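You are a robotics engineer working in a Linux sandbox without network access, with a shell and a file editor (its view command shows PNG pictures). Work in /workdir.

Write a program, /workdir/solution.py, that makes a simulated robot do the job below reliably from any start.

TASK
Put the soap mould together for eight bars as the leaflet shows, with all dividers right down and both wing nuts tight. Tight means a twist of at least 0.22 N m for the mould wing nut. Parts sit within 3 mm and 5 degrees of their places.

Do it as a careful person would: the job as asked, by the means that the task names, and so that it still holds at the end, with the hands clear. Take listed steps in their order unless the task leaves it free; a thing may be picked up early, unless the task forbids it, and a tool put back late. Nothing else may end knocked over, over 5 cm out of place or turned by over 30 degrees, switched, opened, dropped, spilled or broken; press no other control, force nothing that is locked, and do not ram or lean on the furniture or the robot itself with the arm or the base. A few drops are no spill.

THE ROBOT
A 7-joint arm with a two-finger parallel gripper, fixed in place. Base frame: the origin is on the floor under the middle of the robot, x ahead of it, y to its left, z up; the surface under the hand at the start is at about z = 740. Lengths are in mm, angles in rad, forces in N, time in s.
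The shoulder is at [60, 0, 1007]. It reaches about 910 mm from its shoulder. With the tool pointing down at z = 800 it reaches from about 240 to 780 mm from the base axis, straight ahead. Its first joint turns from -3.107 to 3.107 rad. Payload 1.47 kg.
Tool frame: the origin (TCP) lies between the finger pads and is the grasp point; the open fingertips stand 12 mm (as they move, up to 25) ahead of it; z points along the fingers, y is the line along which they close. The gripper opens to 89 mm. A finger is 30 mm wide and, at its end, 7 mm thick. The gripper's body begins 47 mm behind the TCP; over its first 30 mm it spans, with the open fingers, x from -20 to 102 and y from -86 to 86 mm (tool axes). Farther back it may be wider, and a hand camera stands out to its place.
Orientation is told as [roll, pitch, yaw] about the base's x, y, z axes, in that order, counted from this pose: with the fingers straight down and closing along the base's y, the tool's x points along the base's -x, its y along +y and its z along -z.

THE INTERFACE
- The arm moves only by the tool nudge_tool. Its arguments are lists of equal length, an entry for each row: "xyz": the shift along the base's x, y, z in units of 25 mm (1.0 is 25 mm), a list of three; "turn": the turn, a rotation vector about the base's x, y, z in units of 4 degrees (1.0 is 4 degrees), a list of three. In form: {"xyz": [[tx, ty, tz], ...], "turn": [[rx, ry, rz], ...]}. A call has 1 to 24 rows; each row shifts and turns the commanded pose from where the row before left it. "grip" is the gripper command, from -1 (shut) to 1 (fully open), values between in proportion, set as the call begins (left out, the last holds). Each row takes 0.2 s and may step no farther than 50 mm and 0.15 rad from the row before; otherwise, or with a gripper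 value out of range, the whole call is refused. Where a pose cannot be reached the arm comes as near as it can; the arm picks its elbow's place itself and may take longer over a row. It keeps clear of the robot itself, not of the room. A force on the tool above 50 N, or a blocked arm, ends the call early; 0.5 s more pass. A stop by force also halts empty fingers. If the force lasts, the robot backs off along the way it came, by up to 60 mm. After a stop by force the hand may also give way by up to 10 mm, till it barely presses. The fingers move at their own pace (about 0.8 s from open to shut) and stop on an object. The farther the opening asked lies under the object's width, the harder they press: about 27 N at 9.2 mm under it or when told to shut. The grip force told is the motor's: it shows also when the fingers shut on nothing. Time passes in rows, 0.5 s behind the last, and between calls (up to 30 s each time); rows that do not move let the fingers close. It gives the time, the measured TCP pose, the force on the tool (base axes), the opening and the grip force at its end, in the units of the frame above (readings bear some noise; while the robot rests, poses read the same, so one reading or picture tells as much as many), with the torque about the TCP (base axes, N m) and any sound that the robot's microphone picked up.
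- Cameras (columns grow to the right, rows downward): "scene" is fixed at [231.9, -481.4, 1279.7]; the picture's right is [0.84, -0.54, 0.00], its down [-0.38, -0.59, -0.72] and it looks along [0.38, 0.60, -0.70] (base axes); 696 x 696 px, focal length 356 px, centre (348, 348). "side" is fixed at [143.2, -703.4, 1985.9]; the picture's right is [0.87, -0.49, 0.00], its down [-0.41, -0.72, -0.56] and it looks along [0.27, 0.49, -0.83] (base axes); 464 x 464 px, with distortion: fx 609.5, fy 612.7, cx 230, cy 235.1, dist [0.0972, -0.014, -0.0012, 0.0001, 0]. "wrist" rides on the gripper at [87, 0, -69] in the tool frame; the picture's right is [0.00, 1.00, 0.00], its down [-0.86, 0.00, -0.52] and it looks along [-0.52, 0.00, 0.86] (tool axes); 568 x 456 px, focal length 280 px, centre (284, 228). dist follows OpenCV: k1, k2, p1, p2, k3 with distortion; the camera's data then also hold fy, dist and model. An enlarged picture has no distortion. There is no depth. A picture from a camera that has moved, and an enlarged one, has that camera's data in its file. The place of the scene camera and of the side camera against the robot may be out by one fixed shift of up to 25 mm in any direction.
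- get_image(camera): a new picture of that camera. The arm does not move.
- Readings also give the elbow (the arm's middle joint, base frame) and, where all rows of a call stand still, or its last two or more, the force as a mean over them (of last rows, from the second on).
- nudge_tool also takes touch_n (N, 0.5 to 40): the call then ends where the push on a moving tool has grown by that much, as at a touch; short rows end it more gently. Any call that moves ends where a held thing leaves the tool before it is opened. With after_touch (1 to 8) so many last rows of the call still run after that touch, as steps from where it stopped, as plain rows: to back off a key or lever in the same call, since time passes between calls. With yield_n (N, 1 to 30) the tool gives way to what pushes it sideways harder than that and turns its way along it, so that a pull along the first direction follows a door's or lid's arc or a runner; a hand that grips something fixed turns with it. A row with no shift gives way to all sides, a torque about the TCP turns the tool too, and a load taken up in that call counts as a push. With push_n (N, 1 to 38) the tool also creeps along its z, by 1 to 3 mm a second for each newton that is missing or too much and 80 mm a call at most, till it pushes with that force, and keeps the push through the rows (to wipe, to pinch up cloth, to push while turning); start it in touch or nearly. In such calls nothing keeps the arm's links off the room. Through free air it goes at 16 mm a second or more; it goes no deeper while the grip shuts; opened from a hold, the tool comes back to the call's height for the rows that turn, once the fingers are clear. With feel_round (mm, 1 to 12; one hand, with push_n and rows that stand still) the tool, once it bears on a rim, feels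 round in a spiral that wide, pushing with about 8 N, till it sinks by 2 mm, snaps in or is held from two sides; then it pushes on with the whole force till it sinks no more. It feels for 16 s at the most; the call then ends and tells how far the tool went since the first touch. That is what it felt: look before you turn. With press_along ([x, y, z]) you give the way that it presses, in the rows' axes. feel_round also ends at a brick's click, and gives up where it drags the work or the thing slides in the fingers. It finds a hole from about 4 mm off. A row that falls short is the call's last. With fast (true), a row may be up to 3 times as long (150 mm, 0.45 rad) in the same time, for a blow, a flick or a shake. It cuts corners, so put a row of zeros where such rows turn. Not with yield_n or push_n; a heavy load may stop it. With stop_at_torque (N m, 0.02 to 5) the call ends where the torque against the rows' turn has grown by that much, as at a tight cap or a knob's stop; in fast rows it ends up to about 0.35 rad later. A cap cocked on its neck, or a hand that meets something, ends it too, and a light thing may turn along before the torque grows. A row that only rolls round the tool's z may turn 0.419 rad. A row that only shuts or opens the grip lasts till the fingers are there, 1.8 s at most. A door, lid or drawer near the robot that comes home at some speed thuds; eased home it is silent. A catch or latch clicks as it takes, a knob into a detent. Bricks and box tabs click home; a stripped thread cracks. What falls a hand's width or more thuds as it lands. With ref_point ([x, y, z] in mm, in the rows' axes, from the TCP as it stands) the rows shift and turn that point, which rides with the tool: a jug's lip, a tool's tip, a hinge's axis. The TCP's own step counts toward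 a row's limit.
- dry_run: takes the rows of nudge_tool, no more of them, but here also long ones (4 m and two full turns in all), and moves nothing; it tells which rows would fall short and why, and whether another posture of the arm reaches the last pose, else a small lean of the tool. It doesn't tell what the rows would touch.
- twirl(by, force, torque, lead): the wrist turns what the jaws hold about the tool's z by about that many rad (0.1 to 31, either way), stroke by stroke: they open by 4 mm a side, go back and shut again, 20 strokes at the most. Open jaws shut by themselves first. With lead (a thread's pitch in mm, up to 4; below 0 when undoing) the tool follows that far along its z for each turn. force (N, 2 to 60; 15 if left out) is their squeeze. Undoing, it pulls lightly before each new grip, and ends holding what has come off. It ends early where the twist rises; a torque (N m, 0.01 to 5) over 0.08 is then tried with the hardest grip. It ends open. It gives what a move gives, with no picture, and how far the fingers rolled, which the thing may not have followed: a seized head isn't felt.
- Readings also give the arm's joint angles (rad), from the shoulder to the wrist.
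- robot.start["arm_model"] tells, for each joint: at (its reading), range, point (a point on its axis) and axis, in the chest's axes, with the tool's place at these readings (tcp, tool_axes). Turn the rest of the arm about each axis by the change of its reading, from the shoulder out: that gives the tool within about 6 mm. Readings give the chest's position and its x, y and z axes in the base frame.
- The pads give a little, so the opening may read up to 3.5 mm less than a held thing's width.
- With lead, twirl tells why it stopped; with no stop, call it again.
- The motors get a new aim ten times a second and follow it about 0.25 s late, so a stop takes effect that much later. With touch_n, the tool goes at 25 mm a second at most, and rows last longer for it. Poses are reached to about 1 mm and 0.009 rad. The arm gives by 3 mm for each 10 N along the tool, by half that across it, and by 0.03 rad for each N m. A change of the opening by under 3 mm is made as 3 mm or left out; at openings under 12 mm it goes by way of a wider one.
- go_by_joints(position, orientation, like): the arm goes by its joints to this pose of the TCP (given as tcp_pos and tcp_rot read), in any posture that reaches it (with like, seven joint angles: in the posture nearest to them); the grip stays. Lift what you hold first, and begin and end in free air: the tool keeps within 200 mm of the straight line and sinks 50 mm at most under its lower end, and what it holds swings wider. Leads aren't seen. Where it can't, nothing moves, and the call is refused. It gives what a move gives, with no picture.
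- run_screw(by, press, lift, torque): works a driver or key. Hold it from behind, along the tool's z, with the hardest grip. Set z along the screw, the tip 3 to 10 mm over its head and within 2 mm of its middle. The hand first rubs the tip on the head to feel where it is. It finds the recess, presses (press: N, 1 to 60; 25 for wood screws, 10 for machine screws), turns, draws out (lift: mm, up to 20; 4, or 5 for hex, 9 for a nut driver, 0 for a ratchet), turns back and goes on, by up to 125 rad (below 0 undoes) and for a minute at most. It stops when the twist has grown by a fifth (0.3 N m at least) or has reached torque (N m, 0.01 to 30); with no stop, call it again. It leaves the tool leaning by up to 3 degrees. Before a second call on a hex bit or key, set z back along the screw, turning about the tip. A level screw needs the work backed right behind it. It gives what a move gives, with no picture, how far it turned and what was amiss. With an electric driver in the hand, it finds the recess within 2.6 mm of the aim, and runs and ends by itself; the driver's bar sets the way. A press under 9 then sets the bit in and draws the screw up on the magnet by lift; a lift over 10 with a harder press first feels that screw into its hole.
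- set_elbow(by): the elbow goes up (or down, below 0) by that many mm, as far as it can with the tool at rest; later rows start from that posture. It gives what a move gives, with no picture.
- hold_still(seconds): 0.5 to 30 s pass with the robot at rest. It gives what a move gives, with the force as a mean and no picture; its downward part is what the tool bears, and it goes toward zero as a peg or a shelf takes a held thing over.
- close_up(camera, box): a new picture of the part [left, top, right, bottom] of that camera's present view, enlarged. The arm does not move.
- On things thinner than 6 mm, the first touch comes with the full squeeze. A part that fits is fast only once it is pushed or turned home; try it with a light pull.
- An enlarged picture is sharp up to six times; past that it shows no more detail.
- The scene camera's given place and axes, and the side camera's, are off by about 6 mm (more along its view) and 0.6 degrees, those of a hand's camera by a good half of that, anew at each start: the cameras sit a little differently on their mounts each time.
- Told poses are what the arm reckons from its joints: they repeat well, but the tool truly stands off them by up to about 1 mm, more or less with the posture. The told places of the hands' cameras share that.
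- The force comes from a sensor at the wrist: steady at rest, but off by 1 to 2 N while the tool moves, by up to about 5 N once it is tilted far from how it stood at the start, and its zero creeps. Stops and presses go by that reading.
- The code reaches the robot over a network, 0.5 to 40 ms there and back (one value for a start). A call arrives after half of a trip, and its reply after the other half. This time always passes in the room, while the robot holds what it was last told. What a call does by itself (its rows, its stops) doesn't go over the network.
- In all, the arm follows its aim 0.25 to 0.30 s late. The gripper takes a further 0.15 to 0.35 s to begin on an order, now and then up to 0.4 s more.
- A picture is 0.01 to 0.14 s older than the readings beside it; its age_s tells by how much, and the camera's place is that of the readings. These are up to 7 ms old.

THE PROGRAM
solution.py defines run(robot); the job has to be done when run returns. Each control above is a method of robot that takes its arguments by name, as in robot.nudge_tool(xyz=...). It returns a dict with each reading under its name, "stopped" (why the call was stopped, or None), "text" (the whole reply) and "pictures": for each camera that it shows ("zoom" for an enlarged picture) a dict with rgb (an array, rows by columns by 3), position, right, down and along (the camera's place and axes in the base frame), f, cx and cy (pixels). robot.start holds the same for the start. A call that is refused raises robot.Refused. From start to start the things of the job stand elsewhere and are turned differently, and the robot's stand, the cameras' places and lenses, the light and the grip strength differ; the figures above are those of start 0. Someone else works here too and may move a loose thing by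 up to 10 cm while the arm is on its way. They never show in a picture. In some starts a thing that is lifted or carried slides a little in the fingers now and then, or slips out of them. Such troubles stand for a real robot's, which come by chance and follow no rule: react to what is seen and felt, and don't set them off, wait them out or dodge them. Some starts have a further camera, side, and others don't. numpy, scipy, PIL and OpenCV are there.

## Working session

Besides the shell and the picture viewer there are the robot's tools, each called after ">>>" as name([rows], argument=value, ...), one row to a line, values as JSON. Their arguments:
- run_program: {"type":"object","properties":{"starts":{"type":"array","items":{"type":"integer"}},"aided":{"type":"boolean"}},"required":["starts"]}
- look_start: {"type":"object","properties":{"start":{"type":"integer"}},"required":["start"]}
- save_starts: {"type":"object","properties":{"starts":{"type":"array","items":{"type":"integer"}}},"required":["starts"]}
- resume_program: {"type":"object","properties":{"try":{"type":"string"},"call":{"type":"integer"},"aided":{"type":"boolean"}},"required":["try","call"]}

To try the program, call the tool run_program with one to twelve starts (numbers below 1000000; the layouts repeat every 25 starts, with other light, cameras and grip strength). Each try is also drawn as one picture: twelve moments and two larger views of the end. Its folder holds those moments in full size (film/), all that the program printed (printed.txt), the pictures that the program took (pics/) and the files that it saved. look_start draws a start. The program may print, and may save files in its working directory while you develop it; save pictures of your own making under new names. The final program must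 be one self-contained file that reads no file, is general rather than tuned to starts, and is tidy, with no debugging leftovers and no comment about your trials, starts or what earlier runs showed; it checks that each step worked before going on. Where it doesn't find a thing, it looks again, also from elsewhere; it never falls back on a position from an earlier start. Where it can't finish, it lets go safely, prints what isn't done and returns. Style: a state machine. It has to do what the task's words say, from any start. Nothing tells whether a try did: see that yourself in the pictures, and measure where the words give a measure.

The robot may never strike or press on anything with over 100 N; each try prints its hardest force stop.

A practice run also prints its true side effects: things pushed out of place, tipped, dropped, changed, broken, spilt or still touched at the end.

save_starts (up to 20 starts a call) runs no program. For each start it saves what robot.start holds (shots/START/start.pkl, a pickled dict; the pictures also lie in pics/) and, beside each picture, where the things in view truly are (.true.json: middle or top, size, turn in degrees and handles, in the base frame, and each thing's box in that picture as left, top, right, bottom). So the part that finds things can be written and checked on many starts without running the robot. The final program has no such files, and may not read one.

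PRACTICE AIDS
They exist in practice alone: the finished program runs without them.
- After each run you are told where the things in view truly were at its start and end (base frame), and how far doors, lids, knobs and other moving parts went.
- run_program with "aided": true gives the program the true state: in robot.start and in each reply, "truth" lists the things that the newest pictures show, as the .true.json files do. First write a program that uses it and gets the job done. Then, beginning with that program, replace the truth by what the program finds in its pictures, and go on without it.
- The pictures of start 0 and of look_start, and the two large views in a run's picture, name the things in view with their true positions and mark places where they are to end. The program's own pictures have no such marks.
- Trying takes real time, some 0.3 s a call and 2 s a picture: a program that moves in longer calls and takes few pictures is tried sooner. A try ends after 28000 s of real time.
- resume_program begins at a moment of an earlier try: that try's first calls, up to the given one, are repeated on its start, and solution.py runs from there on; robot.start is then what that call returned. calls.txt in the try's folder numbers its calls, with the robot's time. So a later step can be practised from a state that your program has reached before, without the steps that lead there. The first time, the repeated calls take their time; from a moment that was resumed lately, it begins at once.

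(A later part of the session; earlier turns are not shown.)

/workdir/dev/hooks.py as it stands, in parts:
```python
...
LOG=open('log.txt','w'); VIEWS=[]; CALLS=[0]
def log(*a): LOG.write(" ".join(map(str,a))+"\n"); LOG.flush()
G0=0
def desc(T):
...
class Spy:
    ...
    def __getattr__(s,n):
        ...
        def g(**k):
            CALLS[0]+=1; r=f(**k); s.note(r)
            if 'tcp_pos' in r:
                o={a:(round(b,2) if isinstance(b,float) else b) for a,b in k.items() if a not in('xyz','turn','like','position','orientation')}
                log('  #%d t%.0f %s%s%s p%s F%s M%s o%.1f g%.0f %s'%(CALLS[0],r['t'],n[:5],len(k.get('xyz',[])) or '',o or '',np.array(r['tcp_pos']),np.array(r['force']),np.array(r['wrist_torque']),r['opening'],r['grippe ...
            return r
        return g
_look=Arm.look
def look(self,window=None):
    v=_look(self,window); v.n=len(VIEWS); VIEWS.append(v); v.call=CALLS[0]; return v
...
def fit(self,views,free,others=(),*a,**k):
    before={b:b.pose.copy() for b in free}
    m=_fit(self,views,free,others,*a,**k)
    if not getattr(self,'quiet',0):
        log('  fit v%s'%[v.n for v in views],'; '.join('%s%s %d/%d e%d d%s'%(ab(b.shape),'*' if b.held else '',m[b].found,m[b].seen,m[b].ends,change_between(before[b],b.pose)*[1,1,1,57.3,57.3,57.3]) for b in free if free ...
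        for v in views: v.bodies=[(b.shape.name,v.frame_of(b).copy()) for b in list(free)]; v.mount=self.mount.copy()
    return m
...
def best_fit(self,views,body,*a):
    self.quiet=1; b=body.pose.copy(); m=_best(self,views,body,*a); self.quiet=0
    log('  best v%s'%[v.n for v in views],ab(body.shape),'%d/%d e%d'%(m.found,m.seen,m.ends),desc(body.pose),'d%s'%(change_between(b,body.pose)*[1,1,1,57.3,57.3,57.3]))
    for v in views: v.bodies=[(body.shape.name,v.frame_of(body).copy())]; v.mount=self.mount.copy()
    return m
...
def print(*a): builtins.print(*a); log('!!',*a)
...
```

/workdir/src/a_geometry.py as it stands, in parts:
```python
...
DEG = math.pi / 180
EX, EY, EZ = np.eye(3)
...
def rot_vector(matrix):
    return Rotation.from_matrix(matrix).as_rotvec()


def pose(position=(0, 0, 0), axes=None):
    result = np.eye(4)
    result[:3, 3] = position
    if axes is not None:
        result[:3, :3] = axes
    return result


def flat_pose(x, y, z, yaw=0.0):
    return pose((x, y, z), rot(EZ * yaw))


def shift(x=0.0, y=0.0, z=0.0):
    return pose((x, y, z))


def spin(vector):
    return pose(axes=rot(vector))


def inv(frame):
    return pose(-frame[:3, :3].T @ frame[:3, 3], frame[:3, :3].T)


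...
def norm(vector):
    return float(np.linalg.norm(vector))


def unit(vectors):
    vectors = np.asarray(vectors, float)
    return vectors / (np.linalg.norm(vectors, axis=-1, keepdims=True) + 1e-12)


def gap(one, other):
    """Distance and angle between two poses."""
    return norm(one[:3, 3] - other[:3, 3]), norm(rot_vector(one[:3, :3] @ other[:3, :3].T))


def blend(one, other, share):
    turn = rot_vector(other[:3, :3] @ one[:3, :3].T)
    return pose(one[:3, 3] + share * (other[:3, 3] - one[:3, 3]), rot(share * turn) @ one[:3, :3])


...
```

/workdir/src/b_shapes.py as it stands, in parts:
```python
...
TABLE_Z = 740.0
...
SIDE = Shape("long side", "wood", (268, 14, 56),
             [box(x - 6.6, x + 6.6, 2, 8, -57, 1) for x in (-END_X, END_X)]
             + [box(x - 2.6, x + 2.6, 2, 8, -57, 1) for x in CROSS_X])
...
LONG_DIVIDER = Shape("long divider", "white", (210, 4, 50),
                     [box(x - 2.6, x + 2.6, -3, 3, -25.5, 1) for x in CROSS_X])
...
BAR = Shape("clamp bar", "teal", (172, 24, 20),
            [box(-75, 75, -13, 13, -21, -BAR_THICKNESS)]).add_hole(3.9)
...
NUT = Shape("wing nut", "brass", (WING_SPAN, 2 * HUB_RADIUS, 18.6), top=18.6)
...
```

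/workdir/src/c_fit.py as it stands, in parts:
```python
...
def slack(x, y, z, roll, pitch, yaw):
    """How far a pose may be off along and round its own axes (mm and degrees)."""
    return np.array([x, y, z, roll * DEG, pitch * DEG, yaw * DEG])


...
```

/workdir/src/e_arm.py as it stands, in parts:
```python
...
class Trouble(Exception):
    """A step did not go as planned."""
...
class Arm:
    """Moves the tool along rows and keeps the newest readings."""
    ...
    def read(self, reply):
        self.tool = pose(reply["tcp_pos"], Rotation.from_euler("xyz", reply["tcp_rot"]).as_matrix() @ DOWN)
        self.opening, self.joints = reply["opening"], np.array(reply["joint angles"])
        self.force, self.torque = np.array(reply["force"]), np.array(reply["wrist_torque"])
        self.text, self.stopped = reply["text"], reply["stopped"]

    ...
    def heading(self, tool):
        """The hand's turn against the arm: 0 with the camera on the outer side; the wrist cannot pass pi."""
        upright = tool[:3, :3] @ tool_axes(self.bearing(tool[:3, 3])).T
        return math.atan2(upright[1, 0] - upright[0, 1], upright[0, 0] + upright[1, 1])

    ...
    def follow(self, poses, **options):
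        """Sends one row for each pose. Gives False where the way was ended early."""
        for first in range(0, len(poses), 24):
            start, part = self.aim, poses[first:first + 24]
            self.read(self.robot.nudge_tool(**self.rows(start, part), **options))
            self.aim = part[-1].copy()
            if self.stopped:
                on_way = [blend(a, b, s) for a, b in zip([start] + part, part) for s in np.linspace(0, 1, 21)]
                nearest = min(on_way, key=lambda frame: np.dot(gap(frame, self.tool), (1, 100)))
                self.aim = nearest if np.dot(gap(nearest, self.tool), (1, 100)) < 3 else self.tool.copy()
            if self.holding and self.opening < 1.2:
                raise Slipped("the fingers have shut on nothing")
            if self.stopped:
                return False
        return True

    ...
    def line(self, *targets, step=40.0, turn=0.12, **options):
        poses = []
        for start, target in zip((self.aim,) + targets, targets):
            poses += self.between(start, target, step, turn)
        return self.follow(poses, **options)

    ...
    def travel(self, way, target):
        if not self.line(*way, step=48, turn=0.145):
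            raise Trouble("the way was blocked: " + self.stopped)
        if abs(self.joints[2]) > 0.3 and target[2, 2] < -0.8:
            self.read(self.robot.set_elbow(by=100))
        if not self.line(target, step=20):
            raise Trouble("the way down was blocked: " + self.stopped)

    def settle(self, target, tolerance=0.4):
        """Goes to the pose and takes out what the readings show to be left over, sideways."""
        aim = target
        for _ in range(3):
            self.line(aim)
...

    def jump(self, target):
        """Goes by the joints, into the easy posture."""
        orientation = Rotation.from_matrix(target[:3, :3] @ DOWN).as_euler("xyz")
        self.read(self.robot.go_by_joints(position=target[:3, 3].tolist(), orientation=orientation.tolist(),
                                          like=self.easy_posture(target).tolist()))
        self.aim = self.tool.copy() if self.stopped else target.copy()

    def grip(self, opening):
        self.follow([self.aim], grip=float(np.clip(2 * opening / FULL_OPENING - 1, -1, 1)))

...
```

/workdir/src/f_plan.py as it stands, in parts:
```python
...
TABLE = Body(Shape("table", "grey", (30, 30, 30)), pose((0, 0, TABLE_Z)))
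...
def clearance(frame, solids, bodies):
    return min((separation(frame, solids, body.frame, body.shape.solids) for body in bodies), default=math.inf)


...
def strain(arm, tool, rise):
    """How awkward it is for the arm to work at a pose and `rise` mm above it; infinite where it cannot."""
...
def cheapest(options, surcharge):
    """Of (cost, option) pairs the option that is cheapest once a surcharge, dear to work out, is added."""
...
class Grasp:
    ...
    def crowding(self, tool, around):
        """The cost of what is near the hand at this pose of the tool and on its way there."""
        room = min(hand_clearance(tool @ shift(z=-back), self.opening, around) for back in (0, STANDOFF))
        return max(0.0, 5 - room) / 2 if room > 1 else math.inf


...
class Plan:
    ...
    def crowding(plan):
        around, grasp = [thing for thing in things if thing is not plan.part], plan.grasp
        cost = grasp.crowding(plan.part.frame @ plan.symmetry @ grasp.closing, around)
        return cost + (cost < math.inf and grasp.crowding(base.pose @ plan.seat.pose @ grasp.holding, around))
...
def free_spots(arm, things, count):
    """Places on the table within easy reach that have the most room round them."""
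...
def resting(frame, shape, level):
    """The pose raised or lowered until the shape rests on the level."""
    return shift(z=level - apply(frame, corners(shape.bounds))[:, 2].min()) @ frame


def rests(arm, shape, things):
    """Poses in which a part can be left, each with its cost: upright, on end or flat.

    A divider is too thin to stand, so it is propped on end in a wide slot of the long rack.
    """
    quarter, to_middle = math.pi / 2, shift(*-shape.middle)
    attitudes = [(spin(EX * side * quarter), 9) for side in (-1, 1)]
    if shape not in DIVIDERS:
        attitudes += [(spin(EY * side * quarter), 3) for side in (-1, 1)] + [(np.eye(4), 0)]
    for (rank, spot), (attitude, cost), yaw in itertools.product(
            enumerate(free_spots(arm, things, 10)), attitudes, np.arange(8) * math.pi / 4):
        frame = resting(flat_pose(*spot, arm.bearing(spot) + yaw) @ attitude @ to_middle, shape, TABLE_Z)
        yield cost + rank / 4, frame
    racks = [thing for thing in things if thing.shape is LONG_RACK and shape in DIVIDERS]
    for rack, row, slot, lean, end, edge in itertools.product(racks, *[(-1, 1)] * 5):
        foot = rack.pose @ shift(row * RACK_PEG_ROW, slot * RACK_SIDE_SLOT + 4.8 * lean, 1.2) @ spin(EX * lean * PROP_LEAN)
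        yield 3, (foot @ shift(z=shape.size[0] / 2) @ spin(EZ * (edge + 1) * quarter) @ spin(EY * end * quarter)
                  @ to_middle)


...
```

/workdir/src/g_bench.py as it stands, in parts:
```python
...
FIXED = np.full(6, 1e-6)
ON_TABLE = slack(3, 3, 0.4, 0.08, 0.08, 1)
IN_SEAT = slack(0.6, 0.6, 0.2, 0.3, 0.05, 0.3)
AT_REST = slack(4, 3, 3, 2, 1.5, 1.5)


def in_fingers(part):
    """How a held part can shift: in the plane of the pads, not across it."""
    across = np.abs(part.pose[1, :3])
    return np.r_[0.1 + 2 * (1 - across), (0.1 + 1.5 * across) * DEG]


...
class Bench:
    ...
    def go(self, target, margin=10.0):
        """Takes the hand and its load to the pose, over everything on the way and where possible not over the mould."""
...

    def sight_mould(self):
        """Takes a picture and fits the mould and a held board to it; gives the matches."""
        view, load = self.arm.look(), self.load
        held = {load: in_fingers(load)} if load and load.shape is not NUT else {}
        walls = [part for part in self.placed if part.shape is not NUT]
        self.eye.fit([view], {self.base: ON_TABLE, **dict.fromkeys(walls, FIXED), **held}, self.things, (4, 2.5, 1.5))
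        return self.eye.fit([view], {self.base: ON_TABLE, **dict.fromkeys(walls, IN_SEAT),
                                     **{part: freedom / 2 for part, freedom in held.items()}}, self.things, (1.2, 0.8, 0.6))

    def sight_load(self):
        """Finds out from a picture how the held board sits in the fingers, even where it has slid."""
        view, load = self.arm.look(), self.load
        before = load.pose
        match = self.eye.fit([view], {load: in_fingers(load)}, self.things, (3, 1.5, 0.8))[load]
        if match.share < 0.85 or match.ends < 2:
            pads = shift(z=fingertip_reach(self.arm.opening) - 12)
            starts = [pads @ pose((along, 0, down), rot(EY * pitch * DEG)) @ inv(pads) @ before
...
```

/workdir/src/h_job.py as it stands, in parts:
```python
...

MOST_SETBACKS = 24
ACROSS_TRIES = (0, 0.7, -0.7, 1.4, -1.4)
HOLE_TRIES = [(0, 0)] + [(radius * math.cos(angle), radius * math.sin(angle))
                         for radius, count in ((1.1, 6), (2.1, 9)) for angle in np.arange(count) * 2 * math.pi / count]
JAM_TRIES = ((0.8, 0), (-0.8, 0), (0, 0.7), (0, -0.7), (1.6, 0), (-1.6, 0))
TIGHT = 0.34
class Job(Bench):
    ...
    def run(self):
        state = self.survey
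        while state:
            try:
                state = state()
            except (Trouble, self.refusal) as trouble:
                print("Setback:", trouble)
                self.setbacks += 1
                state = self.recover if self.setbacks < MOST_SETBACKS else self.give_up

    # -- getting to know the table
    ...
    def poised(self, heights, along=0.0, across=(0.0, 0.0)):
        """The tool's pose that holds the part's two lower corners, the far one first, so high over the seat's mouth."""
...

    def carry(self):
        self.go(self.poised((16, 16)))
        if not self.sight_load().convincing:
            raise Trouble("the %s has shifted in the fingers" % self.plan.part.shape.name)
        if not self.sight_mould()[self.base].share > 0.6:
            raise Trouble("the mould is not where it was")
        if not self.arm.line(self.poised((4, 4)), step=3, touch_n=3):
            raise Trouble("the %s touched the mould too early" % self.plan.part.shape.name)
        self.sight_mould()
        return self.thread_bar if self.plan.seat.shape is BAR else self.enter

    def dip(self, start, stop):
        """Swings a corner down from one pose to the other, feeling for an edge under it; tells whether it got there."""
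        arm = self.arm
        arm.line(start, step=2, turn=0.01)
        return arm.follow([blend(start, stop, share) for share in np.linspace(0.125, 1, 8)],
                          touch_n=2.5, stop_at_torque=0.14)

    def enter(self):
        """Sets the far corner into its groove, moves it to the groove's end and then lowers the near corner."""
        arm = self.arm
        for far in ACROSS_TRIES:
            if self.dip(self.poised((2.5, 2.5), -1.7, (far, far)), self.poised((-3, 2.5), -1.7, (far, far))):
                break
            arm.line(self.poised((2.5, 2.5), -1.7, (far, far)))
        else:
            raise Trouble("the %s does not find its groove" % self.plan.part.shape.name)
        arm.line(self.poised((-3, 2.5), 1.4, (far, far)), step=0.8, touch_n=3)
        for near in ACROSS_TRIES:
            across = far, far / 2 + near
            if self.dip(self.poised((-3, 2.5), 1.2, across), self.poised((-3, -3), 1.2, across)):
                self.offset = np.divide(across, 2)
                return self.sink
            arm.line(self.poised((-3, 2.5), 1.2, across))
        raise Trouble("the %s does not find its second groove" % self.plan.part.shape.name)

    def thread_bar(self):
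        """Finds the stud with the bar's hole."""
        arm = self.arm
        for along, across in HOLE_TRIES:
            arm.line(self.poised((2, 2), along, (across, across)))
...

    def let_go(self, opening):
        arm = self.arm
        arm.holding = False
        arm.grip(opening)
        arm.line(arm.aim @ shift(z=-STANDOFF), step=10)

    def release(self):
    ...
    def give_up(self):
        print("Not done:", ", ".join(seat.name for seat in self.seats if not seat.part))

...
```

```bash
cd /workdir && python3 - <<'E'
def sub(p,*pairs):
    s=open(p).read()
    for a,b in zip(pairs[::2],pairs[1::2]):
        assert s.count(a)==1,(p,a,s.count(a)); s=s.replace(a,b)
    open(p,'w').write(s)
open('dev/sub.py','w').write('''import os; os.chdir('/workdir')
def sub(p,*pairs):
    s=open(p).read()
    for a,b in zip(pairs[::2],pairs[1::2]):
        assert s.count(a)==1,(p,a,s.count(a)); s=s.replace(a,b)
    open(p,'w').write(s)
def cut(p,start,stop,new):
    s=open(p).read(); assert s.count(start)==1,(p,start,s.count(start)); i=s.index(start); j=s.index(stop,i) if stop else len(s)
    open(p,'w').write(s[:i]+new+s[j:])
''')
exec(open('dev/sub.py').read())
sub('src/e_arm.py',"""            if self.stopped:
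                on_way = [blend(a, b, s) for a, b in zip([start] + part, part) for s in np.linspace(0, 1, 21)]
                nearest = min(on_way, key=lambda frame: np.dot(gap(frame, self.tool), (1, 100)))
                self.aim = nearest if np.dot(gap(nearest, self.tool), (1, 100)) < 3 else self.tool.copy()
""","""            if self.stopped and "on the row's line" in self.stopped:
                on_way = [blend(a, b, s) for a, b in zip([start] + part, part) for s in np.linspace(0, 1, 21)]
                self.aim = min(on_way, key=lambda frame: norm(gap(frame, self.tool) * np.array((1, 10))))
            elif self.stopped:
                self.aim = self.tool.copy()
""","""            self.read(self.robot.set_elbow(by=100))
        if not self.line(target, step=20):
            raise Trouble("the way down was blocked: " + self.stopped)
""","""            self.read(self.robot.set_elbow(by=100))
            self.aim = self.tool.copy()
        if not self.line(target, step=20):
            raise Trouble("the way down was blocked: " + self.stopped)
        if 1.3 < gap(self.aim, self.tool)[0] < 5:
            self.aim = blend(self.aim, self.tool, 0.7)
            self.line(target)
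""","""    def jump(self, target):""","""    def press(self):
        \"\"\"Bears down on what it has just touched; gives the height at which that holds it.\"\"\"
        self.line(shift(z=-2) @ self.aim, step=1)
        return self.tool[2, 3]

    def jump(self, target):""")

cut('src/h_job.py',"    def carry(self):","    def let_go(self",'''    def carry(self):
        part = self.plan.part
        self.go(self.poised((16, 16)), CARRY_MARGIN)
        if not self.sight_load() or self.has_slid():
            return self.reset_grip
        if not self.sight_mould()[self.base].share > 0.6:
            raise Trouble("the mould is not where it was")
        return self.thread_bar if part.shape is BAR else self.touch_off

    def has_slid(self):
        distance, angle = gap(inv(self.plan.part.pose), self.plan.grasp.holding)
        return distance > 5 or angle > 2.5 * DEG

    def reset_grip(self):
        """Stands a board that has slid on the table, lets it settle between the fingers and takes it as planned."""
        arm, part, grasp = self.arm, self.plan.part, self.plan.grasp
        self.count_setback("the %s has shifted in the fingers" % part.shape.name)
        target, hang = plan_standing(arm, part.shape, grasp, self.things), 0.4 * part.shape.size[0]
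        part.pose = inv(grasp.holding)
        self.go(shift(z=hang) @ target, hang)
        arm.line(target, step=2.5, touch_n=8)
        arm.holding = False
        arm.grip(grasp.width + 8)
        arm.line(target, step=3)
        arm.holding = True
        arm.grip(0)
        arm.line(shift(z=20) @ target, step=6)
        starts = [part.pose @ shift(along) for along in (0, -4, 4, -8, 8, -13, 13, -19, 19)]
        self.eye.best_fit([arm.look()], part, starts, slack(3, 0.1, 0.3, 0.1, 0.15, 0.1), self.things, (3, 1.5, 0.8))
        along = shift(inv(part.pose)[0, 3] - grasp.holding[0, 3])
        self.plan.grasp = replace(grasp, closing=along @ grasp.closing, holding=along @ grasp.holding)
        return self.carry

    def touch_off(self):
        """Presses the board's lower edge down beside its groove, which levels it and tells its height."""
        arm, part, seat = self.arm, self.plan.part, self.plan.seat
        aside = (math.copysign(0.4 * part.shape.size[1] + 4, inv(seat.pose)[1, 3]),) * 2
        if arm.line(self.poised((10, 10), 0, aside), self.poised((5, 5), 0, aside), step=2.5, touch_n=3):
            arm.line(self.poised((-4, -4), 0, aside), step=1, touch_n=6)
            excess = arm.press() - self.poised((0, 0))[2, 3]
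            if abs(excess) < 3:
                level = pose(arm.tool[:3, 3], self.home()[:3, :3])
                tilt = rot_vector((inv(level) @ arm.tool @ part.pose)[:3, :3]) * EY
                part.pose = inv(arm.tool) @ shift(z=-excess) @ level @ spin(-tilt) @ inv(level) @ arm.tool @ part.pose
                arm.line(self.poised((3.5, 3.5), 0, aside), self.poised((3.5, 3.5)), step=3)
                self.sight_mould()
                return self.enter
        arm.line(shift(z=30) @ arm.aim, step=6)
        return self.reset_grip

    def dip(self, start, stop):
        """Swings a corner down from one pose to the other, feeling for an edge under it; tells whether it got there."""
        arm = self.arm
        arm.line(start, step=2, turn=0.01)
        if arm.follow([blend(start, stop, share) for share in np.linspace(0.1, 1, 10)], touch_n=2.5, stop_at_torque=0.14):
            return True
        arm.line(start)
        return False

    def enter(self):
        """Sets the far corner into its groove, moves it to the groove's end and then lowers the near corner."""
        arm, shape = self.arm, self.plan.part.shape
        back, forth = {SIDE: (-3, 5), LONG_DIVIDER: (-1.4, 2.4)}.get(shape, (-1.8, 2))
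        for far in ACROSS_TRIES:
            if self.dip(self.poised((2.5, 2.5), back, (far, far)), self.poised((-3, 2.5), back, (far, far))):
                break
        else:
            raise Trouble("the %s does not find its groove" % shape.name)
        middle, ahead = (self.poised((-3, 2.5), along, (far, far)) for along in (0, forth))
        touched = not arm.line(ahead, step=0.6, touch_n=3)
        along = unit(ahead[:3, 3] - middle[:3, 3]) @ (arm.tool - middle)[:3, 3] + 0.2 if touched else forth
        for near in ACROSS_TRIES:
            across = far, 0.6 * far + near
            if self.dip(self.poised((-3, 2.5), along, across), self.poised((-3, -3), along, across)):
                self.offset = along - 0.8 if touched else 0, 0.7 * np.array(across)
                return self.sink
        raise Trouble("the %s does not find its second groove" % shape.name)

    def thread_bar(self):
        """Finds the stud with the bar's hole."""
        arm = self.arm
        if not arm.line(self.poised((4, 4)), step=3, touch_n=3):
            raise Trouble("the clamp bar touched the stud too early")
        self.sight_mould()
        for along, across in HOLE_TRIES:
            arm.line(self.poised((2, 2), along, (across, across)))
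            if arm.line(self.poised((-4, -4), along, (across, across)), step=0.9, touch_n=3):
                self.offset = 0.7 * along, 0.7 * np.array([across, across])
                return self.sink
            arm.line(self.poised((2, 2), along, (across, across)))
        raise Trouble("the clamp bar does not find its stud")

    def sink(self):
        """Lowers the part until it is right down, easing it past whatever it catches on."""
        arm, entry = self.arm, self.plan.seat.entry
        along, across = self.offset
        for ahead, aside in JAM_TRIES:
            home = self.poised((-entry, -entry), along + ahead, across + aside)
            arm.line(shift(z=arm.aim[2, 3] - home[2, 3]) @ home, step=0.8, touch_n=6)
            arm.line(shift(z=-3) @ home, step=2, touch_n=5)
            self.excess = arm.press() - home[2, 3]
            if self.excess < 1.5:
                return self.release
            arm.line(shift(z=3.5) @ arm.aim)
        raise Trouble("the %s does not go right down" % self.plan.part.shape.name)

''')
sub('src/h_job.py',"ACROSS_TRIES = (0, 0.7, -0.7, 1.4, -1.4)","CARRY_MARGIN = 22.0\nACROSS_TRIES = (0, 0.7, -0.7, 0, 1.3, -1.3, 0.4, -0.4, 1.9, -1.9)",
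"JAM_TRIES = ((0.8, 0),","JAM_TRIES = ((0, 0), (0, 0), (0.8, 0),",
"""                print("Setback:", trouble)
                self.setbacks += 1
                state = self.recover if self.setbacks < MOST_SETBACKS else self.give_up
""","""                self.count_setback(trouble)
                state = self.recover
            if self.setbacks > MOST_SETBACKS:
                state = self.give_up()

    def count_setback(self, reason):
        print("Setback:", reason)
        self.setbacks += 1
""","MOST_SETBACKS = 24","MOST_SETBACKS = 6",
"""        arm.holding = False
        arm.grip(opening)
""","""        arm.holding = False
        arm.line(pose(np.r_[arm.aim[:2, 3], arm.tool[2, 3]], arm.aim[:3, :3]))
        arm.grip(opening)
""")
cut('src/g_bench.py',"    def sight_mould(self):",None,'''    def sight_mould(self):
        """Takes a picture and fits the mould and a held board to it; gives the matches."""
        view, load = self.arm.look(), self.load
        held = {load: FIXED} if load and load.shape is not NUT else {}
        walls = [part for part in self.placed if part.shape is not NUT]
        self.eye.fit([view], {self.base: ON_TABLE, **dict.fromkeys(walls, FIXED), **held}, self.things, (4, 2.5, 1.5))
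        return self.eye.fit([view], {self.base: ON_TABLE, **dict.fromkeys(walls, IN_SEAT),
                                     **dict.fromkeys(held, LEVEL_IN_FINGERS)}, self.things, (1.2, 0.8, 0.6))

    def sight_load(self):
        """Fits the held board to a picture; tells whether it was found."""
        load = self.load
        return self.eye.fit([self.arm.look()], {load: in_fingers(load)}, self.things, (3, 1.5, 0.8))[load].convincing


''')
sub('src/g_bench.py',"AT_REST = slack(4, 3, 3, 2, 1.5, 1.5)\n","AT_REST = slack(4, 3, 3, 2, 1.5, 1.5)\nLEVEL_IN_FINGERS = slack(0.5, 0.1, 0.001, 0.1, 0.001, 0.1)\n")
sub('src/f_plan.py',"def rests(arm, shape, things):",'''def plan_standing(arm, shape, grasp, things):
    """The tool's pose that stands a held board on a free spot near by."""
    around, options = [thing for thing in things if thing is not TABLE], []
    for spot, yaw in itertools.product(free_spots(arm, things, 14), np.arange(12) * math.pi / 6):
        rest = resting(flat_pose(*spot, yaw), shape, TABLE_Z)
        tool, room = rest @ grasp.holding, clearance(rest, shape.solids, around)
        options.append((strain(arm, tool, 100) + max(0.0, 40 - room) / 2 + gap(tool, arm.aim)[0] / 150
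                        + abs(arm.heading(tool) - arm.heading(arm.aim)), tool))
    tool = cheapest(options, lambda option: grasp.crowding(option, around))
    if tool is None:
        raise Trouble("there is no room to stand the %s on the table" % shape.name)
    return tool


def rests(arm, shape, things):''')
# logging
cut('dev/hooks.py',"                o={a:(round(b,2)","            return r\n",'''                o=' '.join('%s=%s'%(a[:5],round(b,2) if isinstance(b,float) else b) for a,b in k.items() if a not in('xyz','turn','like','position','orientation'))
                st=r['stopped'] or ''; st='TOUCH'+st.split()[3] if 'force on the tool changed' in st else 'TORQ'+st.split()[3] if 'torque grew' in st else st
                LOG.write('\\n #%d %s%s %s p %.1f %.1f %.1f F %.1f %.1f %.1f M %.2f %.2f %.2f o%.1f %s'%(CALLS[0],n[0],len(k.get('xyz',[])) or '',o,*r['tcp_pos'],*r['force'],*r['wrist_torque'],r['opening'],st)+' '.join(l for l in r['text'].split('\\n') if 'ound' in l or 'short' in l))
''')
sub('dev/hooks.py','LOG.write(" ".join(map(str,a))+"\\n")','LOG.write("\\n"+" ".join(map(str,a)))',"_look=Arm.look","""_follow=Arm.follow
def follow(self,*a,**k):
    r=_follow(self,*a,**k); LOG.write(' e %.1f %.1f %.1f'%tuple((self.tool-self.aim)[:3,3])); return r
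Arm.follow=follow
_look=Arm.look""")
E
./mk dev/x0.py
```

```text
(no output)
```

>>> run_program(starts=[0,4])

```text
start 0: the program ran to its end; ended at 454 s after 287 calls; force stops 0; side effects: mould end1 is still touched; picture: runs/018_start0/film.png
truly, at the start (base frame, mm): soap mould base middle [529.0, 79.0, 786.0], turned -11.0 degrees; long mould side middle [409.0, 455.0, 772.0], turned -46.0 degrees; long mould side middle [627.0, 248.0, 768.0], turned 178.0 degrees; short mould end middle [535.0, -137.0, 771.0], turned -180.0 degrees; short mould end middle [535.0, -313.0, 771.0], turned 0.0 degrees; long divider middle [535.0, 382.0, 771.0], turned -90.0 degrees; cross divider middle [535.0, -181.0, 771.0], turned 0.0 degrees; cross divider middle [535.0, -225.0, 771.0], turned 0.0 degrees; cross divider middle [535.0, -269.0, 771.0], turned 0.0 degrees; teal clamp bar middle [742.0, 292.0, 750.0], turned -3.0 degrees; teal clamp bar middle [740.0, -289.0, 750.0], turned 76.0 degrees; mould wing nut middle [533.0, -462.0, 748.0], turned 54.0 degrees; mould wing nut middle [550.0, -377.0, 748.0], turned -15.0 degrees
truly, at the end (base frame, mm): soap mould base middle [530.0, 79.0, 786.0], turned -11.0 degrees; long mould side middle [514.0, -8.0, 768.0], turned -10.0 degrees; long mould side middle [542.0, 145.0, 783.0], turned 169.0 degrees; short mould end middle [424.0, 98.0, 791.0], turned -101.0 degrees; short mould end middle [366.0, -122.0, 766.0], turned 60.0 degrees; long divider middle [535.0, 382.0, 771.0], turned -90.0 degrees; cross divider middle [535.0, -181.0, 771.0], turned 0.0 degrees; cross divider middle [535.0, -225.0, 771.0], turned 0.0 degrees; cross divider middle [535.0, -269.0, 771.0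], turned 0.0 degrees; teal clamp bar middle [742.0, 292.0, 750.0], turned -3.0 degrees; teal clamp bar middle [740.0, -289.0, 750.0], turned 76.0 degrees; mould wing nut middle [533.0, -462.0, 748.0], turned 54.0 degrees; mould wing nut middle [550.0, -377.0, 748.0], turned -15.0 degrees
Setback: the short end does not go right down
Setback: the short end has shifted in the fingers
Setback: the short end has shifted in the fingers
Setback: the short end has shifted in the fingers
Setback: the short end has shifted in the fingers
Setback: the short end has shifted in the fingers
Setback: the short end has shifted in the fingers
Not done: a short end, the long divider, a cross divider, a cross divider, a cross divider, a clamp bar, a clamp bar, a wing nut, a wing nut

start 4: the program ran to its end; ended at 1507 s after 975 calls; force stops 0; side effects: none; picture: runs/018_start4/film.png
truly, at the start (base frame, mm): soap mould base middle [566.0, 24.0, 786.0], turned -175.0 degrees; long mould side middle [298.0, 240.0, 768.0], turned 73.0 degrees; long mould side middle [585.0, 282.0, 774.0], turned 90.0 degrees; short mould end middle [535.0, -237.0, 771.0], turned -180.0 degrees; short mould end middle [535.0, -413.0, 771.0], turned 0.0 degrees; long divider middle [535.0, 282.0, 771.0], turned -90.0 degrees; cross divider middle [535.0, -281.0, 771.0], turned 0.0 degrees; cross divider middle [535.0, -325.0, 771.0], turned 0.0 degrees; cross divider middle [535.0, -369.0, 771.0], turned 0.0 degrees; teal clamp bar middle [723.0, 340.0, 750.0], turned -34.0 degrees; teal clamp bar middle [735.0, -334.0, 750.0], turned 106.0 degrees; mould wing nut middle [439.0, -454.0, 748.0], turned -69.0 degrees; mould wing nut middle [514.0, -486.0, 748.0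], turned -3.0 degrees
truly, at the end (base frame, mm): soap mould base middle [566.0, 24.0, 786.0], turned -175.0 degrees; long mould side middle [572.0, -43.0, 783.0], turned 5.0 degrees; long mould side middle [560.0, 91.0, 783.0], turned -175.0 degrees; short mould end middle [674.0, 34.0, 786.0], turned 95.0 degrees; short mould end middle [459.0, 14.0, 786.0], turned -85.0 degrees; long divider middle [566.0, 24.0, 786.0], turned 5.0 degrees; cross divider middle [617.0, 28.0, 786.0], turned -85.0 degrees; cross divider middle [515.0, 19.0, 786.0], turned 95.0 degrees; cross divider middle [566.0, 24.0, 786.0], turned -85.0 degrees; teal clamp bar middle [688.0, 34.0, 813.0], turned -85.0 degrees; teal clamp bar middle [446.0, 12.0, 813.0], turned -85.0 degrees; mould wing nut middle [688.0, 35.0, 832.0], turned -110.0 degrees; mould wing nut middle [445.0, 13.0, 832.0], turned -112.0 degrees; soap mould leaflet middle [885.0, -15.0, 873.0], turned -92.0 degrees
Setback: the long side has shifted in the fingers
Setback: the fingers have shut on nothing
Setback: the long divider is stuck
Setback: the cross divider has shifted in the fingers
Setback: the clamp bar has shifted in the fingers
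```

```bash
cd /workdir; W=170 ./lg runs/018_start0 | sed -n '/== carry #4/,$p' | grep -v "^ #.*grip=" | head -150
```

```text
== carry #42
 #43 n5 p 541.3 145.4 877.9 F 0.4 0.1 -1.4 M -0.02 0.05 -0.01 o14.0 e 0.0 0.3 0.6
 #44 n3 p 541.5 145.1 829.9 F -0.1 0.0 -1.3 M -0.01 -0.01 -0.01 o14.0 e 0.2 -0.0 0.2
 fit v[10] LS* 91/103 e15 d[-0.49 0.08 0.43 0 0.43 -0.1]
 fit v[11] B 232/232 e12 d[1.18 0.48 -0.33 0.03 -0.02 0.01]
 fit v[11] B 232/232 e12 d[0.02 0 -0.05 0.03 0 0.01]; LS* 92/104 e15 d[0.02 0.01 0 0 0. -0.01]
== touch_off #46
 #47 n7 touch=3 p 537.8 136.1 817.7 F 0.2 -0.3 -1.3 M 0.04 0.04 0.00 o14.0 e 0.0 0.4 -0.1
 #48 n9 touch=6 p 538.1 136.4 813.6 F 0.5 -0.1 0.0 M -0.03 -0.10 0.01 o14.0 TOUCH9: e 0.3 0.7 -0.0
 #49 n2 p 538.2 136.5 813.5 F -0.5 -0.3 2.6 M -0.01 0.10 0.01 o14.0 e 0.4 0.8 1.9
 #50 n6 p 539.1 145.4 816.7 F -0.1 -0.1 -1.3 M 0.01 -0.01 -0.01 o14.0 e -0.4 0.3 -0.3
 fit v[12] B 210/210 e13 d[0.02 -0.11 -0.07 0.02 0 0.01]
 fit v[12] B 210/210 e13 d[-0.01 -0.01 -0.02 0.02 0 0.]; LS* 94/104 e12 d[0.43 -0.05 0 0. 0 0.04]
== enter #51
 #52 n2 p 536.7 145.3 815.5 F -0.2 -0.2 -1.5 M 0.03 -0.02 0.00 o14.0 e -0.3 -0.4 -0.4
 #53 n10 touch=2.5 stop_=0.14 p 537.3 144.9 813.4 F 0.3 0.2 -1.2 M 0.01 0.04 0.01 o14.0 e -0.8 -0.6 0.3
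 #54 n14 touch=3 p 542.7 144.8 812.9 F 0.0 0.4 -1.8 M -0.04 0.07 -0.01 o14.0 TOUCH12: e 0.0 0.2 -0.2
 #55 n1 p 542.7 144.9 812.9 F -0.2 0.2 -1.6 M -0.04 0.05 -0.03 o14.0 e -0.2 0.3 -0.2
 #56 n10 touch=2.5 stop_=0.14 p 541.9 144.9 810.4 F -0.1 0.2 -1.4 M 0.00 0.05 0.01 o14.0 e 0.1 0.1 0.0
== sink #56
 #57 n2 touch=6 p 541.7 144.7 809.8 F 0.2 0.1 -1.5 M -0.01 0.03 0.00 o14.0 e 0.7 -0.2 -0.6
 #58 n3 touch=5 p 541.8 144.6 807.5 F -0.6 0.0 0.5 M -0.02 0.15 0.05 o14.0 TOUCH3: e 0.8 -0.3 0.0
 #59 n2 p 541.8 144.7 807.5 F -0.9 0.0 2.0 M -0.06 -0.07 -0.04 o14.0 e 0.8 -0.2 2.0
== release #59 excess 0.1
 #60 n1 p 541.8 144.6 807.5 F 0.0 0.1 0.1 M -0.01 -0.03 0.00 o14.0 e 0.8 -0.3 0.0
 #62 n6 p 540.9 144.3 863.1 F 0.1 0.1 -0.1 M -0.02 0.01 0.00 o27.6 e 0.0 -0.8 0.6
 fit v[13] B 318/319 e31 d[-1.42 -0.06 -0.13 -0.12 0.04 -0.05]
 fit v[13] B 320/321 e31 d[0.12 -0.1 0.09 0.01 0.02 -0.01]; LS 173/179 e29 d[-0.28 0.17 0.02 0 -0.01 0.04]
== choose #63
== approach #63 LS c0.0 seat
 #65 n13 p 407.2 455.1 856.0 F 0.1 -0.2 0.0 M 0.04 0.01 -0.01 o27.6 e 0.2 -0.5 0.6
 #66 n1 p 407.3 454.5 851.9 F 0.1 0.0 0.2 M 0.00 0.01 0.00 o27.6 e 0.3 -1.1 0.6
 best v[14] LS 181/181 e33 [408.23 454.15 800.01 | 0.15 -1.80 -45.77] d[0.39 -0.1 0.67 0.11 -0.12 0.06]
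== take #67
 #68 n2 p 408.3 453.9 832.7 F -0.1 -0.1 0.1 M 0.02 -0.02 0.00 o27.6 e 0.8 -0.9 -0.2
 #69 n9 touch=5 p 409.1 453.4 797.2 F 0.1 -0.1 0.0 M 0.03 0.03 0.00 o27.6 e 0.8 -0.7 0.2
 #71 n5 touch=15 p 408.7 453.4 822.5 F 0.2 -0.1 -1.6 M 0.00 0.03 -0.02 o14.0 e 0.4 -0.7 0.5
== carry #71
 #72 n24 p 399.3 8.2 929.5 F 0.1 0.3 -1.5 M -0.04 0.02 -0.01 o14.0 
 #73 n3 p 518.5 11.5 929.4 F 0.0 0.2 -0.9 M -0.03 0.01 0.00 o14.0 e 0.6 -1.4 0.1
 #74 s by=100 p 518.1 11.7 929.4 F 0.0 0.2 -0.9 M -0.03 0.01 -0.01 o14.0 
 #75 n5 p 517.5 12.6 830.3 F 0.4 0.0 -1.5 M 0.01 0.07 -0.01 o14.0 e -0.4 -0.3 0.5
 fit v[15] LS* 105/110 e18 d[0.5 0 -3. 0 -0.19 -0.11]
 fit v[16] B 57/57 e0 d[0.53 -0.22 0.25 0 -0.01 -0.09]
 fit v[16] B 57/57 e0 d[0.05 0.02 0.02 0 0 0.01]; LS 49/49 e6 d[0. -0.01 0 0.02 0 0.]; LS* 104/111 e18 d[-0.02 0.02 0 0 0 -0.03]
== touch_off #77
 #78 n7 touch=3 p 518.5 22.7 822.7 F 0.2 0.0 -1.4 M 0.00 0.03 -0.01 o14.0 e -0.1 -0.1 0.6
 #79 n9 touch=6 p 518.8 22.8 818.2 F 0.1 0.2 1.1 M 0.02 0.25 0.01 o14.0 TOUCH9: e 0.2 0.0 -0.0
 #80 n2 p 518.9 22.7 818.2 F -3.0 0.1 5.5 M -0.04 -0.01 0.00 o14.0 e 0.3 -0.1 2.0
 #81 n6 p 516.9 12.9 821.8 F 0.1 0.5 -1.4 M -0.08 0.01 -0.01 o14.0 e 0.1 -0.4 0.1
 fit v[17] B 57/57 e2 d[-0.15 -0.29 -0.07 0.01 0.01 -0.02]
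 fit v[17] B 57/57 e2 d[0.09 -0.01 0 0. 0 -0.01]; LS 33/33 e6 d[0 0 -0.01 0.02 0 0.02]; LS* 104/113 e12 d[-0.68 0.01 0 0. 0 0.]
== enter #82
 #83 n2 p 520.4 12.3 820.7 F 0.2 0.1 -1.4 M -0.01 0.02 -0.01 o14.0 e -0.1 -0.6 0.1
 #84 n10 touch=2.5 stop_=0.14 p 520.0 12.7 817.5 F 0.2 0.2 -1.4 M -0.02 0.03 0.00 o14.0 e 0.6 -0.5 -0.4
 #85 n14 touch=3 p 516.3 13.0 818.1 F 0.6 0.2 -1.2 M -0.06 -0.03 -0.01 o14.0 TOUCH10: e -0.1 -0.7 0.2
 #86 n1 p 516.4 13.0 817.6 F 0.3 0.3 -1.2 M -0.05 -0.02 -0.02 o14.0 e 0.2 -0.8 -0.3
 #87 n10 touch=2.5 stop_=0.14 p 517.8 13.0 814.8 F 1.8 -0.5 -0.7 M -0.07 -0.03 0.04 o14.0 e 0.4 -0.5 -0.3
== sink #87
 #88 n2 touch=6 p 517.9 13.0 814.5 F 0.8 -0.2 -0.9 M -0.03 -0.02 0.01 o14.0 e -0.3 -0.4 -0.6
 #89 n3 touch=5 p 517.7 13.0 812.2 F 0.1 0.3 -0.8 M -0.06 0.01 -0.01 o14.0 TOUCH3: e -0.5 -0.4 -0.0
 #90 n2 p 517.8 13.1 812.1 F -2.2 0.4 5.2 M -0.08 0.04 -0.02 o14.0 e -0.4 -0.3 1.9
== release #90 excess -0.0
 #91 n1 p 517.8 13.0 812.1 F 0.0 0.5 0.5 M -0.05 0.14 -0.01 o14.0 e -0.4 -0.4 0.0
 #93 n6 p 517.9 12.5 866.9 F 0.0 0.6 0.2 M -0.08 0.00 -0.01 o27.6 e -0.1 -0.9 -0.2
 fit v[18] B 92/92 e18 d[-0.33 0.38 0.02 0.03 -0.01 -0.02]
 fit v[18] B 90/90 e18 d[-0.22 -0.08 0.17 0.01 -0.01 -0.03]; LS 114/114 e18 d[-0.08 0.21 -0.05 0.06 0 0.06]; LS 181/181 e33 d[-0.1 -0.1 0.07 0 0.01 0.04]
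== choose #94
== approach #94 SE c0.0 seat
 #96 n6 p 512.6 -137.0 856.3 F 0.3 0.2 0.2 M -0.03 0.05 -0.02 o27.6 e 0.1 -0.5 0.4
 #97 s by=100 p 512.4 -136.8 856.4 F 0.0 0.3 0.0 M -0.05 0.02 -0.01 o27.6 
 #98 n1 p 512.5 -137.0 847.7 F 0.1 0.0 -0.1 M -0.01 0.04 -0.01 o27.6 e 0.0 -0.5 -0.1
 best v[19] SE 100/100 e18 [534.63 -136.90 795.91 | 0.15 0.10 179.95] d[-0.22 0.25 0.03 0.01 0.16 -0.08]
== take #99
 #100 n2 p 511.9 -136.6 828.1 F 0.3 0.2 0.1 M -0.03 0.05 -0.01 o27.6 e -0.7 0.2 -0.7
 #101 n10 touch=5 p 512.6 -137.2 792.5 F 0.1 0.1 -0.1 M -0.03 0.02 -0.01 o27.6 e -0.0 -0.3 -0.3
 #103 n5 touch=15 p 511.9 -136.9 818.0 F 0.0 0.3 -0.8 M -0.05 0.01 -0.01 o12.0 e -0.7 -0.0 0.2
== carry #103
 #104 n24 p 353.4 63.6 924.2 F 0.0 -0.1 -0.3 M -0.01 0.02 -0.02 o12.0 
 #105 n2 p 419.5 77.9 922.9 F 0.0 0.6 -0.3 M -0.10 0.00 -0.01 o12.0 e 0.3 0.4 -0.7
 #106 s by=100 p 419.5 77.9 923.5 F 0.5 0.3 -0.3 M -0.05 0.07 -0.01 o12.0 
 #107 n3 p 419.5 77.1 873.4 F 0.3 0.0 -0.6 M -0.01 0.06 -0.02 o12.0 e 0.3 -0.4 -0.2
 fit v[20] SE* 63/65 e16 d[-0.73 0.07 0.29 0 -0.4 -0.05]
 fit v[21] B 66/66 e56 d[-0.03 0.15 -0.43 -0.05 -0.05 0.1]
 fit v[21] B 66/66 e56 d[0. 0.07 0.01 0 -0.02 0.03]; LS 92/96 e16 d[-0.08 -0.05 0.01 0 0 -0.03]; LS 116/116 e18 d[-0.14 0.08 -0.02 -0.05 0 0.02]; SE* 63/65 e16 d[-0.01 0.
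== touch_off #109
 #110 n7 touch=3 p 427.8 74.7 861.6 F -0.2 -0.1 -0.1 M 0.00 -0.03 0.00 o12.0 e 0.1 0.0 -0.2
 #111 n9 touch=6 p 428.2 74.7 857.6 F 0.0 0.2 0.5 M -0.05 0.02 -0.01 o12.0 TOUCH8: e 0.5 0.0 0.0
 #112 n2 p 428.3 74.6 857.5 F -1.6 0.6 6.0 M -0.24 0.09 -0.08 o12.0 e 0.6 -0.1 1.9
 #113 n5 p 418.9 76.1 860.8 F 0.3 0.1 -0.1 M -0.03 0.05 -0.01 o12.0 e -0.2 -0.3 -0.2
 fit v[22] B 59/60 e54 d[-0.3 -0.04 0.2 -0.02 -0.01 -0.01]
 fit v[22] B 60/60 e54 d[0.06 -0.06 0.11 0 -0.01 0.]; LS 81/84 e9 d[-0.06 0.08 0.03 0.01 0 -0.01]; LS 108/109 e18 d[-0.01 0.07 0 -0.05 0 -0.02]; SE* 58/65 e11 d[0.42 0 0 
== enter #114
 #115 n1 p 419.4 74.7 860.8 F 0.4 0.3 -0.3 M -0.05 0.07 -0.01 o12.0 e 0.3 -0.3 0.5
 #116 n10 touch=2.5 stop_=0.14 p 419.3 76.6 858.1 F 0.4 0.3 -0.2 M -0.06 0.06 -0.01 o12.0 e -0.2 -0.4 -0.4
 #117 n7 touch=3 p 419.9 80.2 858.2 F -0.2 0.2 -0.3 M -0.05 -0.02 0.00 o12.0 e -0.3 -0.6 -0.3
 #118 n1 p 419.9 80.1 858.2 F -0.2 0.2 -0.4 M -0.05 -0.02 0.00 o12.0 e -0.3 -0.7 -0.3
 #119 n10 touch=2.5 stop_=0.14 p 419.5 78.7 854.3 F -0.3 0.3 -0.3 M -0.07 -0.01 -0.01 o12.0 e -0.3 -0.1 -0.5
== sink #119
 #120 n3 touch=6 p 419.3 76.6 853.8 F 0.0 0.7 -0.5 M -0.10 -0.01 -0.01 o12.0 e -0.1 -0.2 -1.0
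 #121 n24 touch=5 p 419.8 76.7 808.4 F 0.0 0.4 -0.3 M -0.06 0.01 -0.02 o12.0 
 #122 n2 touch=5 p 419.8 76.6 807.7 F -0.2 0.3 -0.1 M -0.06 -0.02 -0.01 o12.0 TOUCH2: e 0.4 -0.2 -0.0
 #123 n2 p 420.0 76.7 807.7 F -2.0 -1.1 5.5 M -0.18 0.06 -0.05 o12.0 e 0.6 -0.1 2.0
== release #123 excess -0.1
 #124 n1 p 419.3 77.1 807.7 F -0.5 0.2 0.5 M 0.00 -0.03 0.01 o12.0 e -0.1 0.3 0.0
 #126 n6 p 419.4 75.5 862.7 F -0.2 0.4 -0.3 M -0.07 -0.02 -0.02 o26.0 e 0.0 -1.0 0.0
 fit v[23] B 53/53 e47 d[0.27 -0.04 -0.06 0.02 0 0.07]
 fit v[23] B 47/47 e42 d[-0.09 0.19 -0.06 -0.01 -0.01 -0.02]; LS 97/97 e20 d[0.26 -0.05 0.05 0.01 0 -0.1]; LS 117/125 e20 d[0.3 0.12 -0.03 -0.04 0 -0.]; SE 92/100 e12 d[0
== choose #127
== approach #127 SE c0.0 seat
 #129 n13 p 512.6 -312.7 877.4 F 0.1 0.5 -0.2 M -0.06 0.00 0.00 o26.0 e 0.0 -0.4 -0.2
 #130 s by=100 p 512.3 -312.5 877.5 F 0.0 0.3 0.1 M -0.04 0.01 -0.01 o26.0 
 #131 n2 p 513.2 -313.0 848.0 F -0.1 0.5 0.5 M -0.08 -0.02 -0.02 o26.0 e 0.6 -0.7 0.3
 best v[24] SE 99/100 e17 [534.36 -313.02 795.79 | -0.01 -0.05 -0.12] d[-0.11 -0.74 -0.02 0 -0.16 -0.14]
== take #132
 #133 n2 p 512.0 -312.9 828.7 F -0.2 0.5 -0.1 M -0.07 -0.02 -0.01 o26.0 e -0.3 0.1 0.0
 #134 n10 touch=5 p 512.6 -313.6 792.6 F 0.0 0.7 0.3 M -0.11 0.00 -0.01 o26.0 e 0.2 -0.6 -0.1
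 #136 n5 touch=15 p 512.7 -314.0 818.0 F 0.0 0.2 -0.8 M -0.03 0.01 -0.02 o12.0 e 0.3 -1.0 0.3
== carry #136
 #137 n16 p 631.3 38.2 923.0 F 0.1 0.6 -1.2 M -0.08 0.04 -0.01 o12.0 e -0.2 0.7 -0.5
 #138 n3 p 631.8 37.1 873.6 F 0.0 0.4 -0.4 M -0.08 0.01 -0.01 o12.0 e 0.3 -0.4 0.1
 fit v[25] SE* 55/65 e9 d[1.31 -0.07 0.65 0 0.69 -0.03]
 fit v[26] B 61/61 e55 d[-0.57 -0.2 0.34 0.05 0.04 0.07]
 fit v[26] B 63/63 e56 d[0.25 0.27 -0.17 0 0. -0.05]; LS 94/94 e18 d[-0.12 -0.27 -0.01 0 0 0.05]; LS 112/113 e18 d[0.16 0.01 -0.04 -0.03 0 -0.01]; SE 0/0 e0 d[0. 0 0. 0 0
== touch_off #140
 #141 n7 touch=3 p 623.1 37.4 862.6 F 0.3 0.3 -0.4 M -0.06 0.06 -0.02 o12.0 e 0.2 -0.7 0.7
 #142 n10 touch=6 p 623.2 37.4 857.7 F -0.3 0.4 0.8 M -0.12 0.03 -0.02 o12.0 TOUCH10: e 0.3 -0.7 0.0
 #143 n2 p 623.3 37.5 857.6 F -1.4 0.6 4.0 M -0.25 0.13 -0.08 o12.0 e 0.4 -0.6 1.9
 #144 n5 p 632.2 35.7 861.2 F 0.4 0.5 -0.6 M -0.08 0.03 -0.01 o12.0 e 0.6 -0.7 0.1
 fit v[27] B 58/61 e52 d[-0.33 0.06 0.17 0 0.02 0.]
 fit v[27] B 59/61 e53 d[0.15 0.04 0.07 0 0 -0.]; LS 81/81 e12 d[-0.18 -0.04 0.02 0.01 0 -0.01]; LS 105/106 e18 d[0.12 0.11 -0.01 -0.05 0 -0.03]; SE 0/0 e0 d[0. 0 0. 0 0.
== enter #145
 #146 n1 p 631.6 34.4 859.6 F 0.2 0.5 -0.4 M -0.10 0.03 -0.01 o12.0 e 0.1 -0.3 -0.8
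 #147 n10 touch=2.5 stop_=0.14 p 632.2 36.7 858.1 F 0.3 0.4 -0.7 M -0.07 0.05 -0.01 o12.0 e 0.3 0.0 -0.5
 #148 n7 touch=3 p 632.5 39.1 857.7 F 0.3 0.1 -0.5 M -0.03 0.05 -0.01 o12.0 e -0.1 -1.3 -0.8
 #149 n1 p 633.0 40.2 858.6 F -0.6 0.3 -0.7 M -0.04 -0.05 0.01 o12.0 e 0.4 -0.2 0.1
 #150 n10 touch=2.5 stop_=0.14 p 632.5 38.0 854.0 F 0.3 0.4 -0.6 M -0.07 0.05 -0.01 o12.0 e 0.3 -0.4 -0.9
== sink #150
 #151 n3 touch=6 p 632.1 35.8 854.6 F -0.1 0.2 -0.6 M 0.00 0.05 0.00 o12.0 e 0.2 -0.6 -0.3
 #152 n24 touch=5 p 632.3 36.2 811.2 F -0.2 1.2 0.7 M 0.06 0.01 -0.01 o12.0 TOUCH24: e 0.4 -0.2 0.0
 #153 n2 p 632.4 36.1 811.0 F -1.3 0.5 3.1 M 0.15 0.08 0.04 o12.0 e 0.5 -0.3 1.8
 #154 n1 p 632.2 36.3 812.2 F 0.3 1.5 -0.9 M -0.11 0.05 -0.01 o12.0 e 0.3 -0.1 -0.5
 #155 n1 touch=6 p 632.4 36.3 812.6 F 0.1 1.1 -0.9 M -0.08 0.06 0.01 o12.0 e 0.5 -0.1 -0.1
 #156 n4 touch=5 p 632.0 36.4 811.0 F 0.3 0.6 -0.6 M -0.07 0.05 -0.01 o12.0 TOUCH4: e 0.1 -0.0 -0.0
 #157 n2 p 632.3 36.1 810.2 F -1.6 0.7 2.1 M 0.10 0.03 -0.01 o12.0 e 0.4 -0.3 1.2
 #158 n1 p 632.1 36.3 811.9 F -0.1 0.8 -0.9 M 0.00 -0.02 -0.01 o12.0 e 0.2 -0.1 -0.6
 #159 n1 touch=6 p 632.2 36.3 812.1 F -0.1 1.0 -1.0 M -0.06 0.00 0.00 o12.0 e 0.2 -0.9 -0.4
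 #160 n4 touch=5 p 632.2 36.3 809.6 F 0.3 1.0 -0.7 M -0.04 0.07 -0.02 o12.0 TOUCH4: e 0.2 -0.9 0.0
 #161 n2 p 632.3 36.6 809.7 F -1.7 0.4 3.2 M 0.14 0.05 0.03 o12.0 e 0.3 -0.6 2.1
 #162 n1 p 632.2 36.9 811.4 F 0.1 1.2 -0.9 M -0.07 0.03 -0.02 o12.0 e 0.2 -0.3 0.3
```

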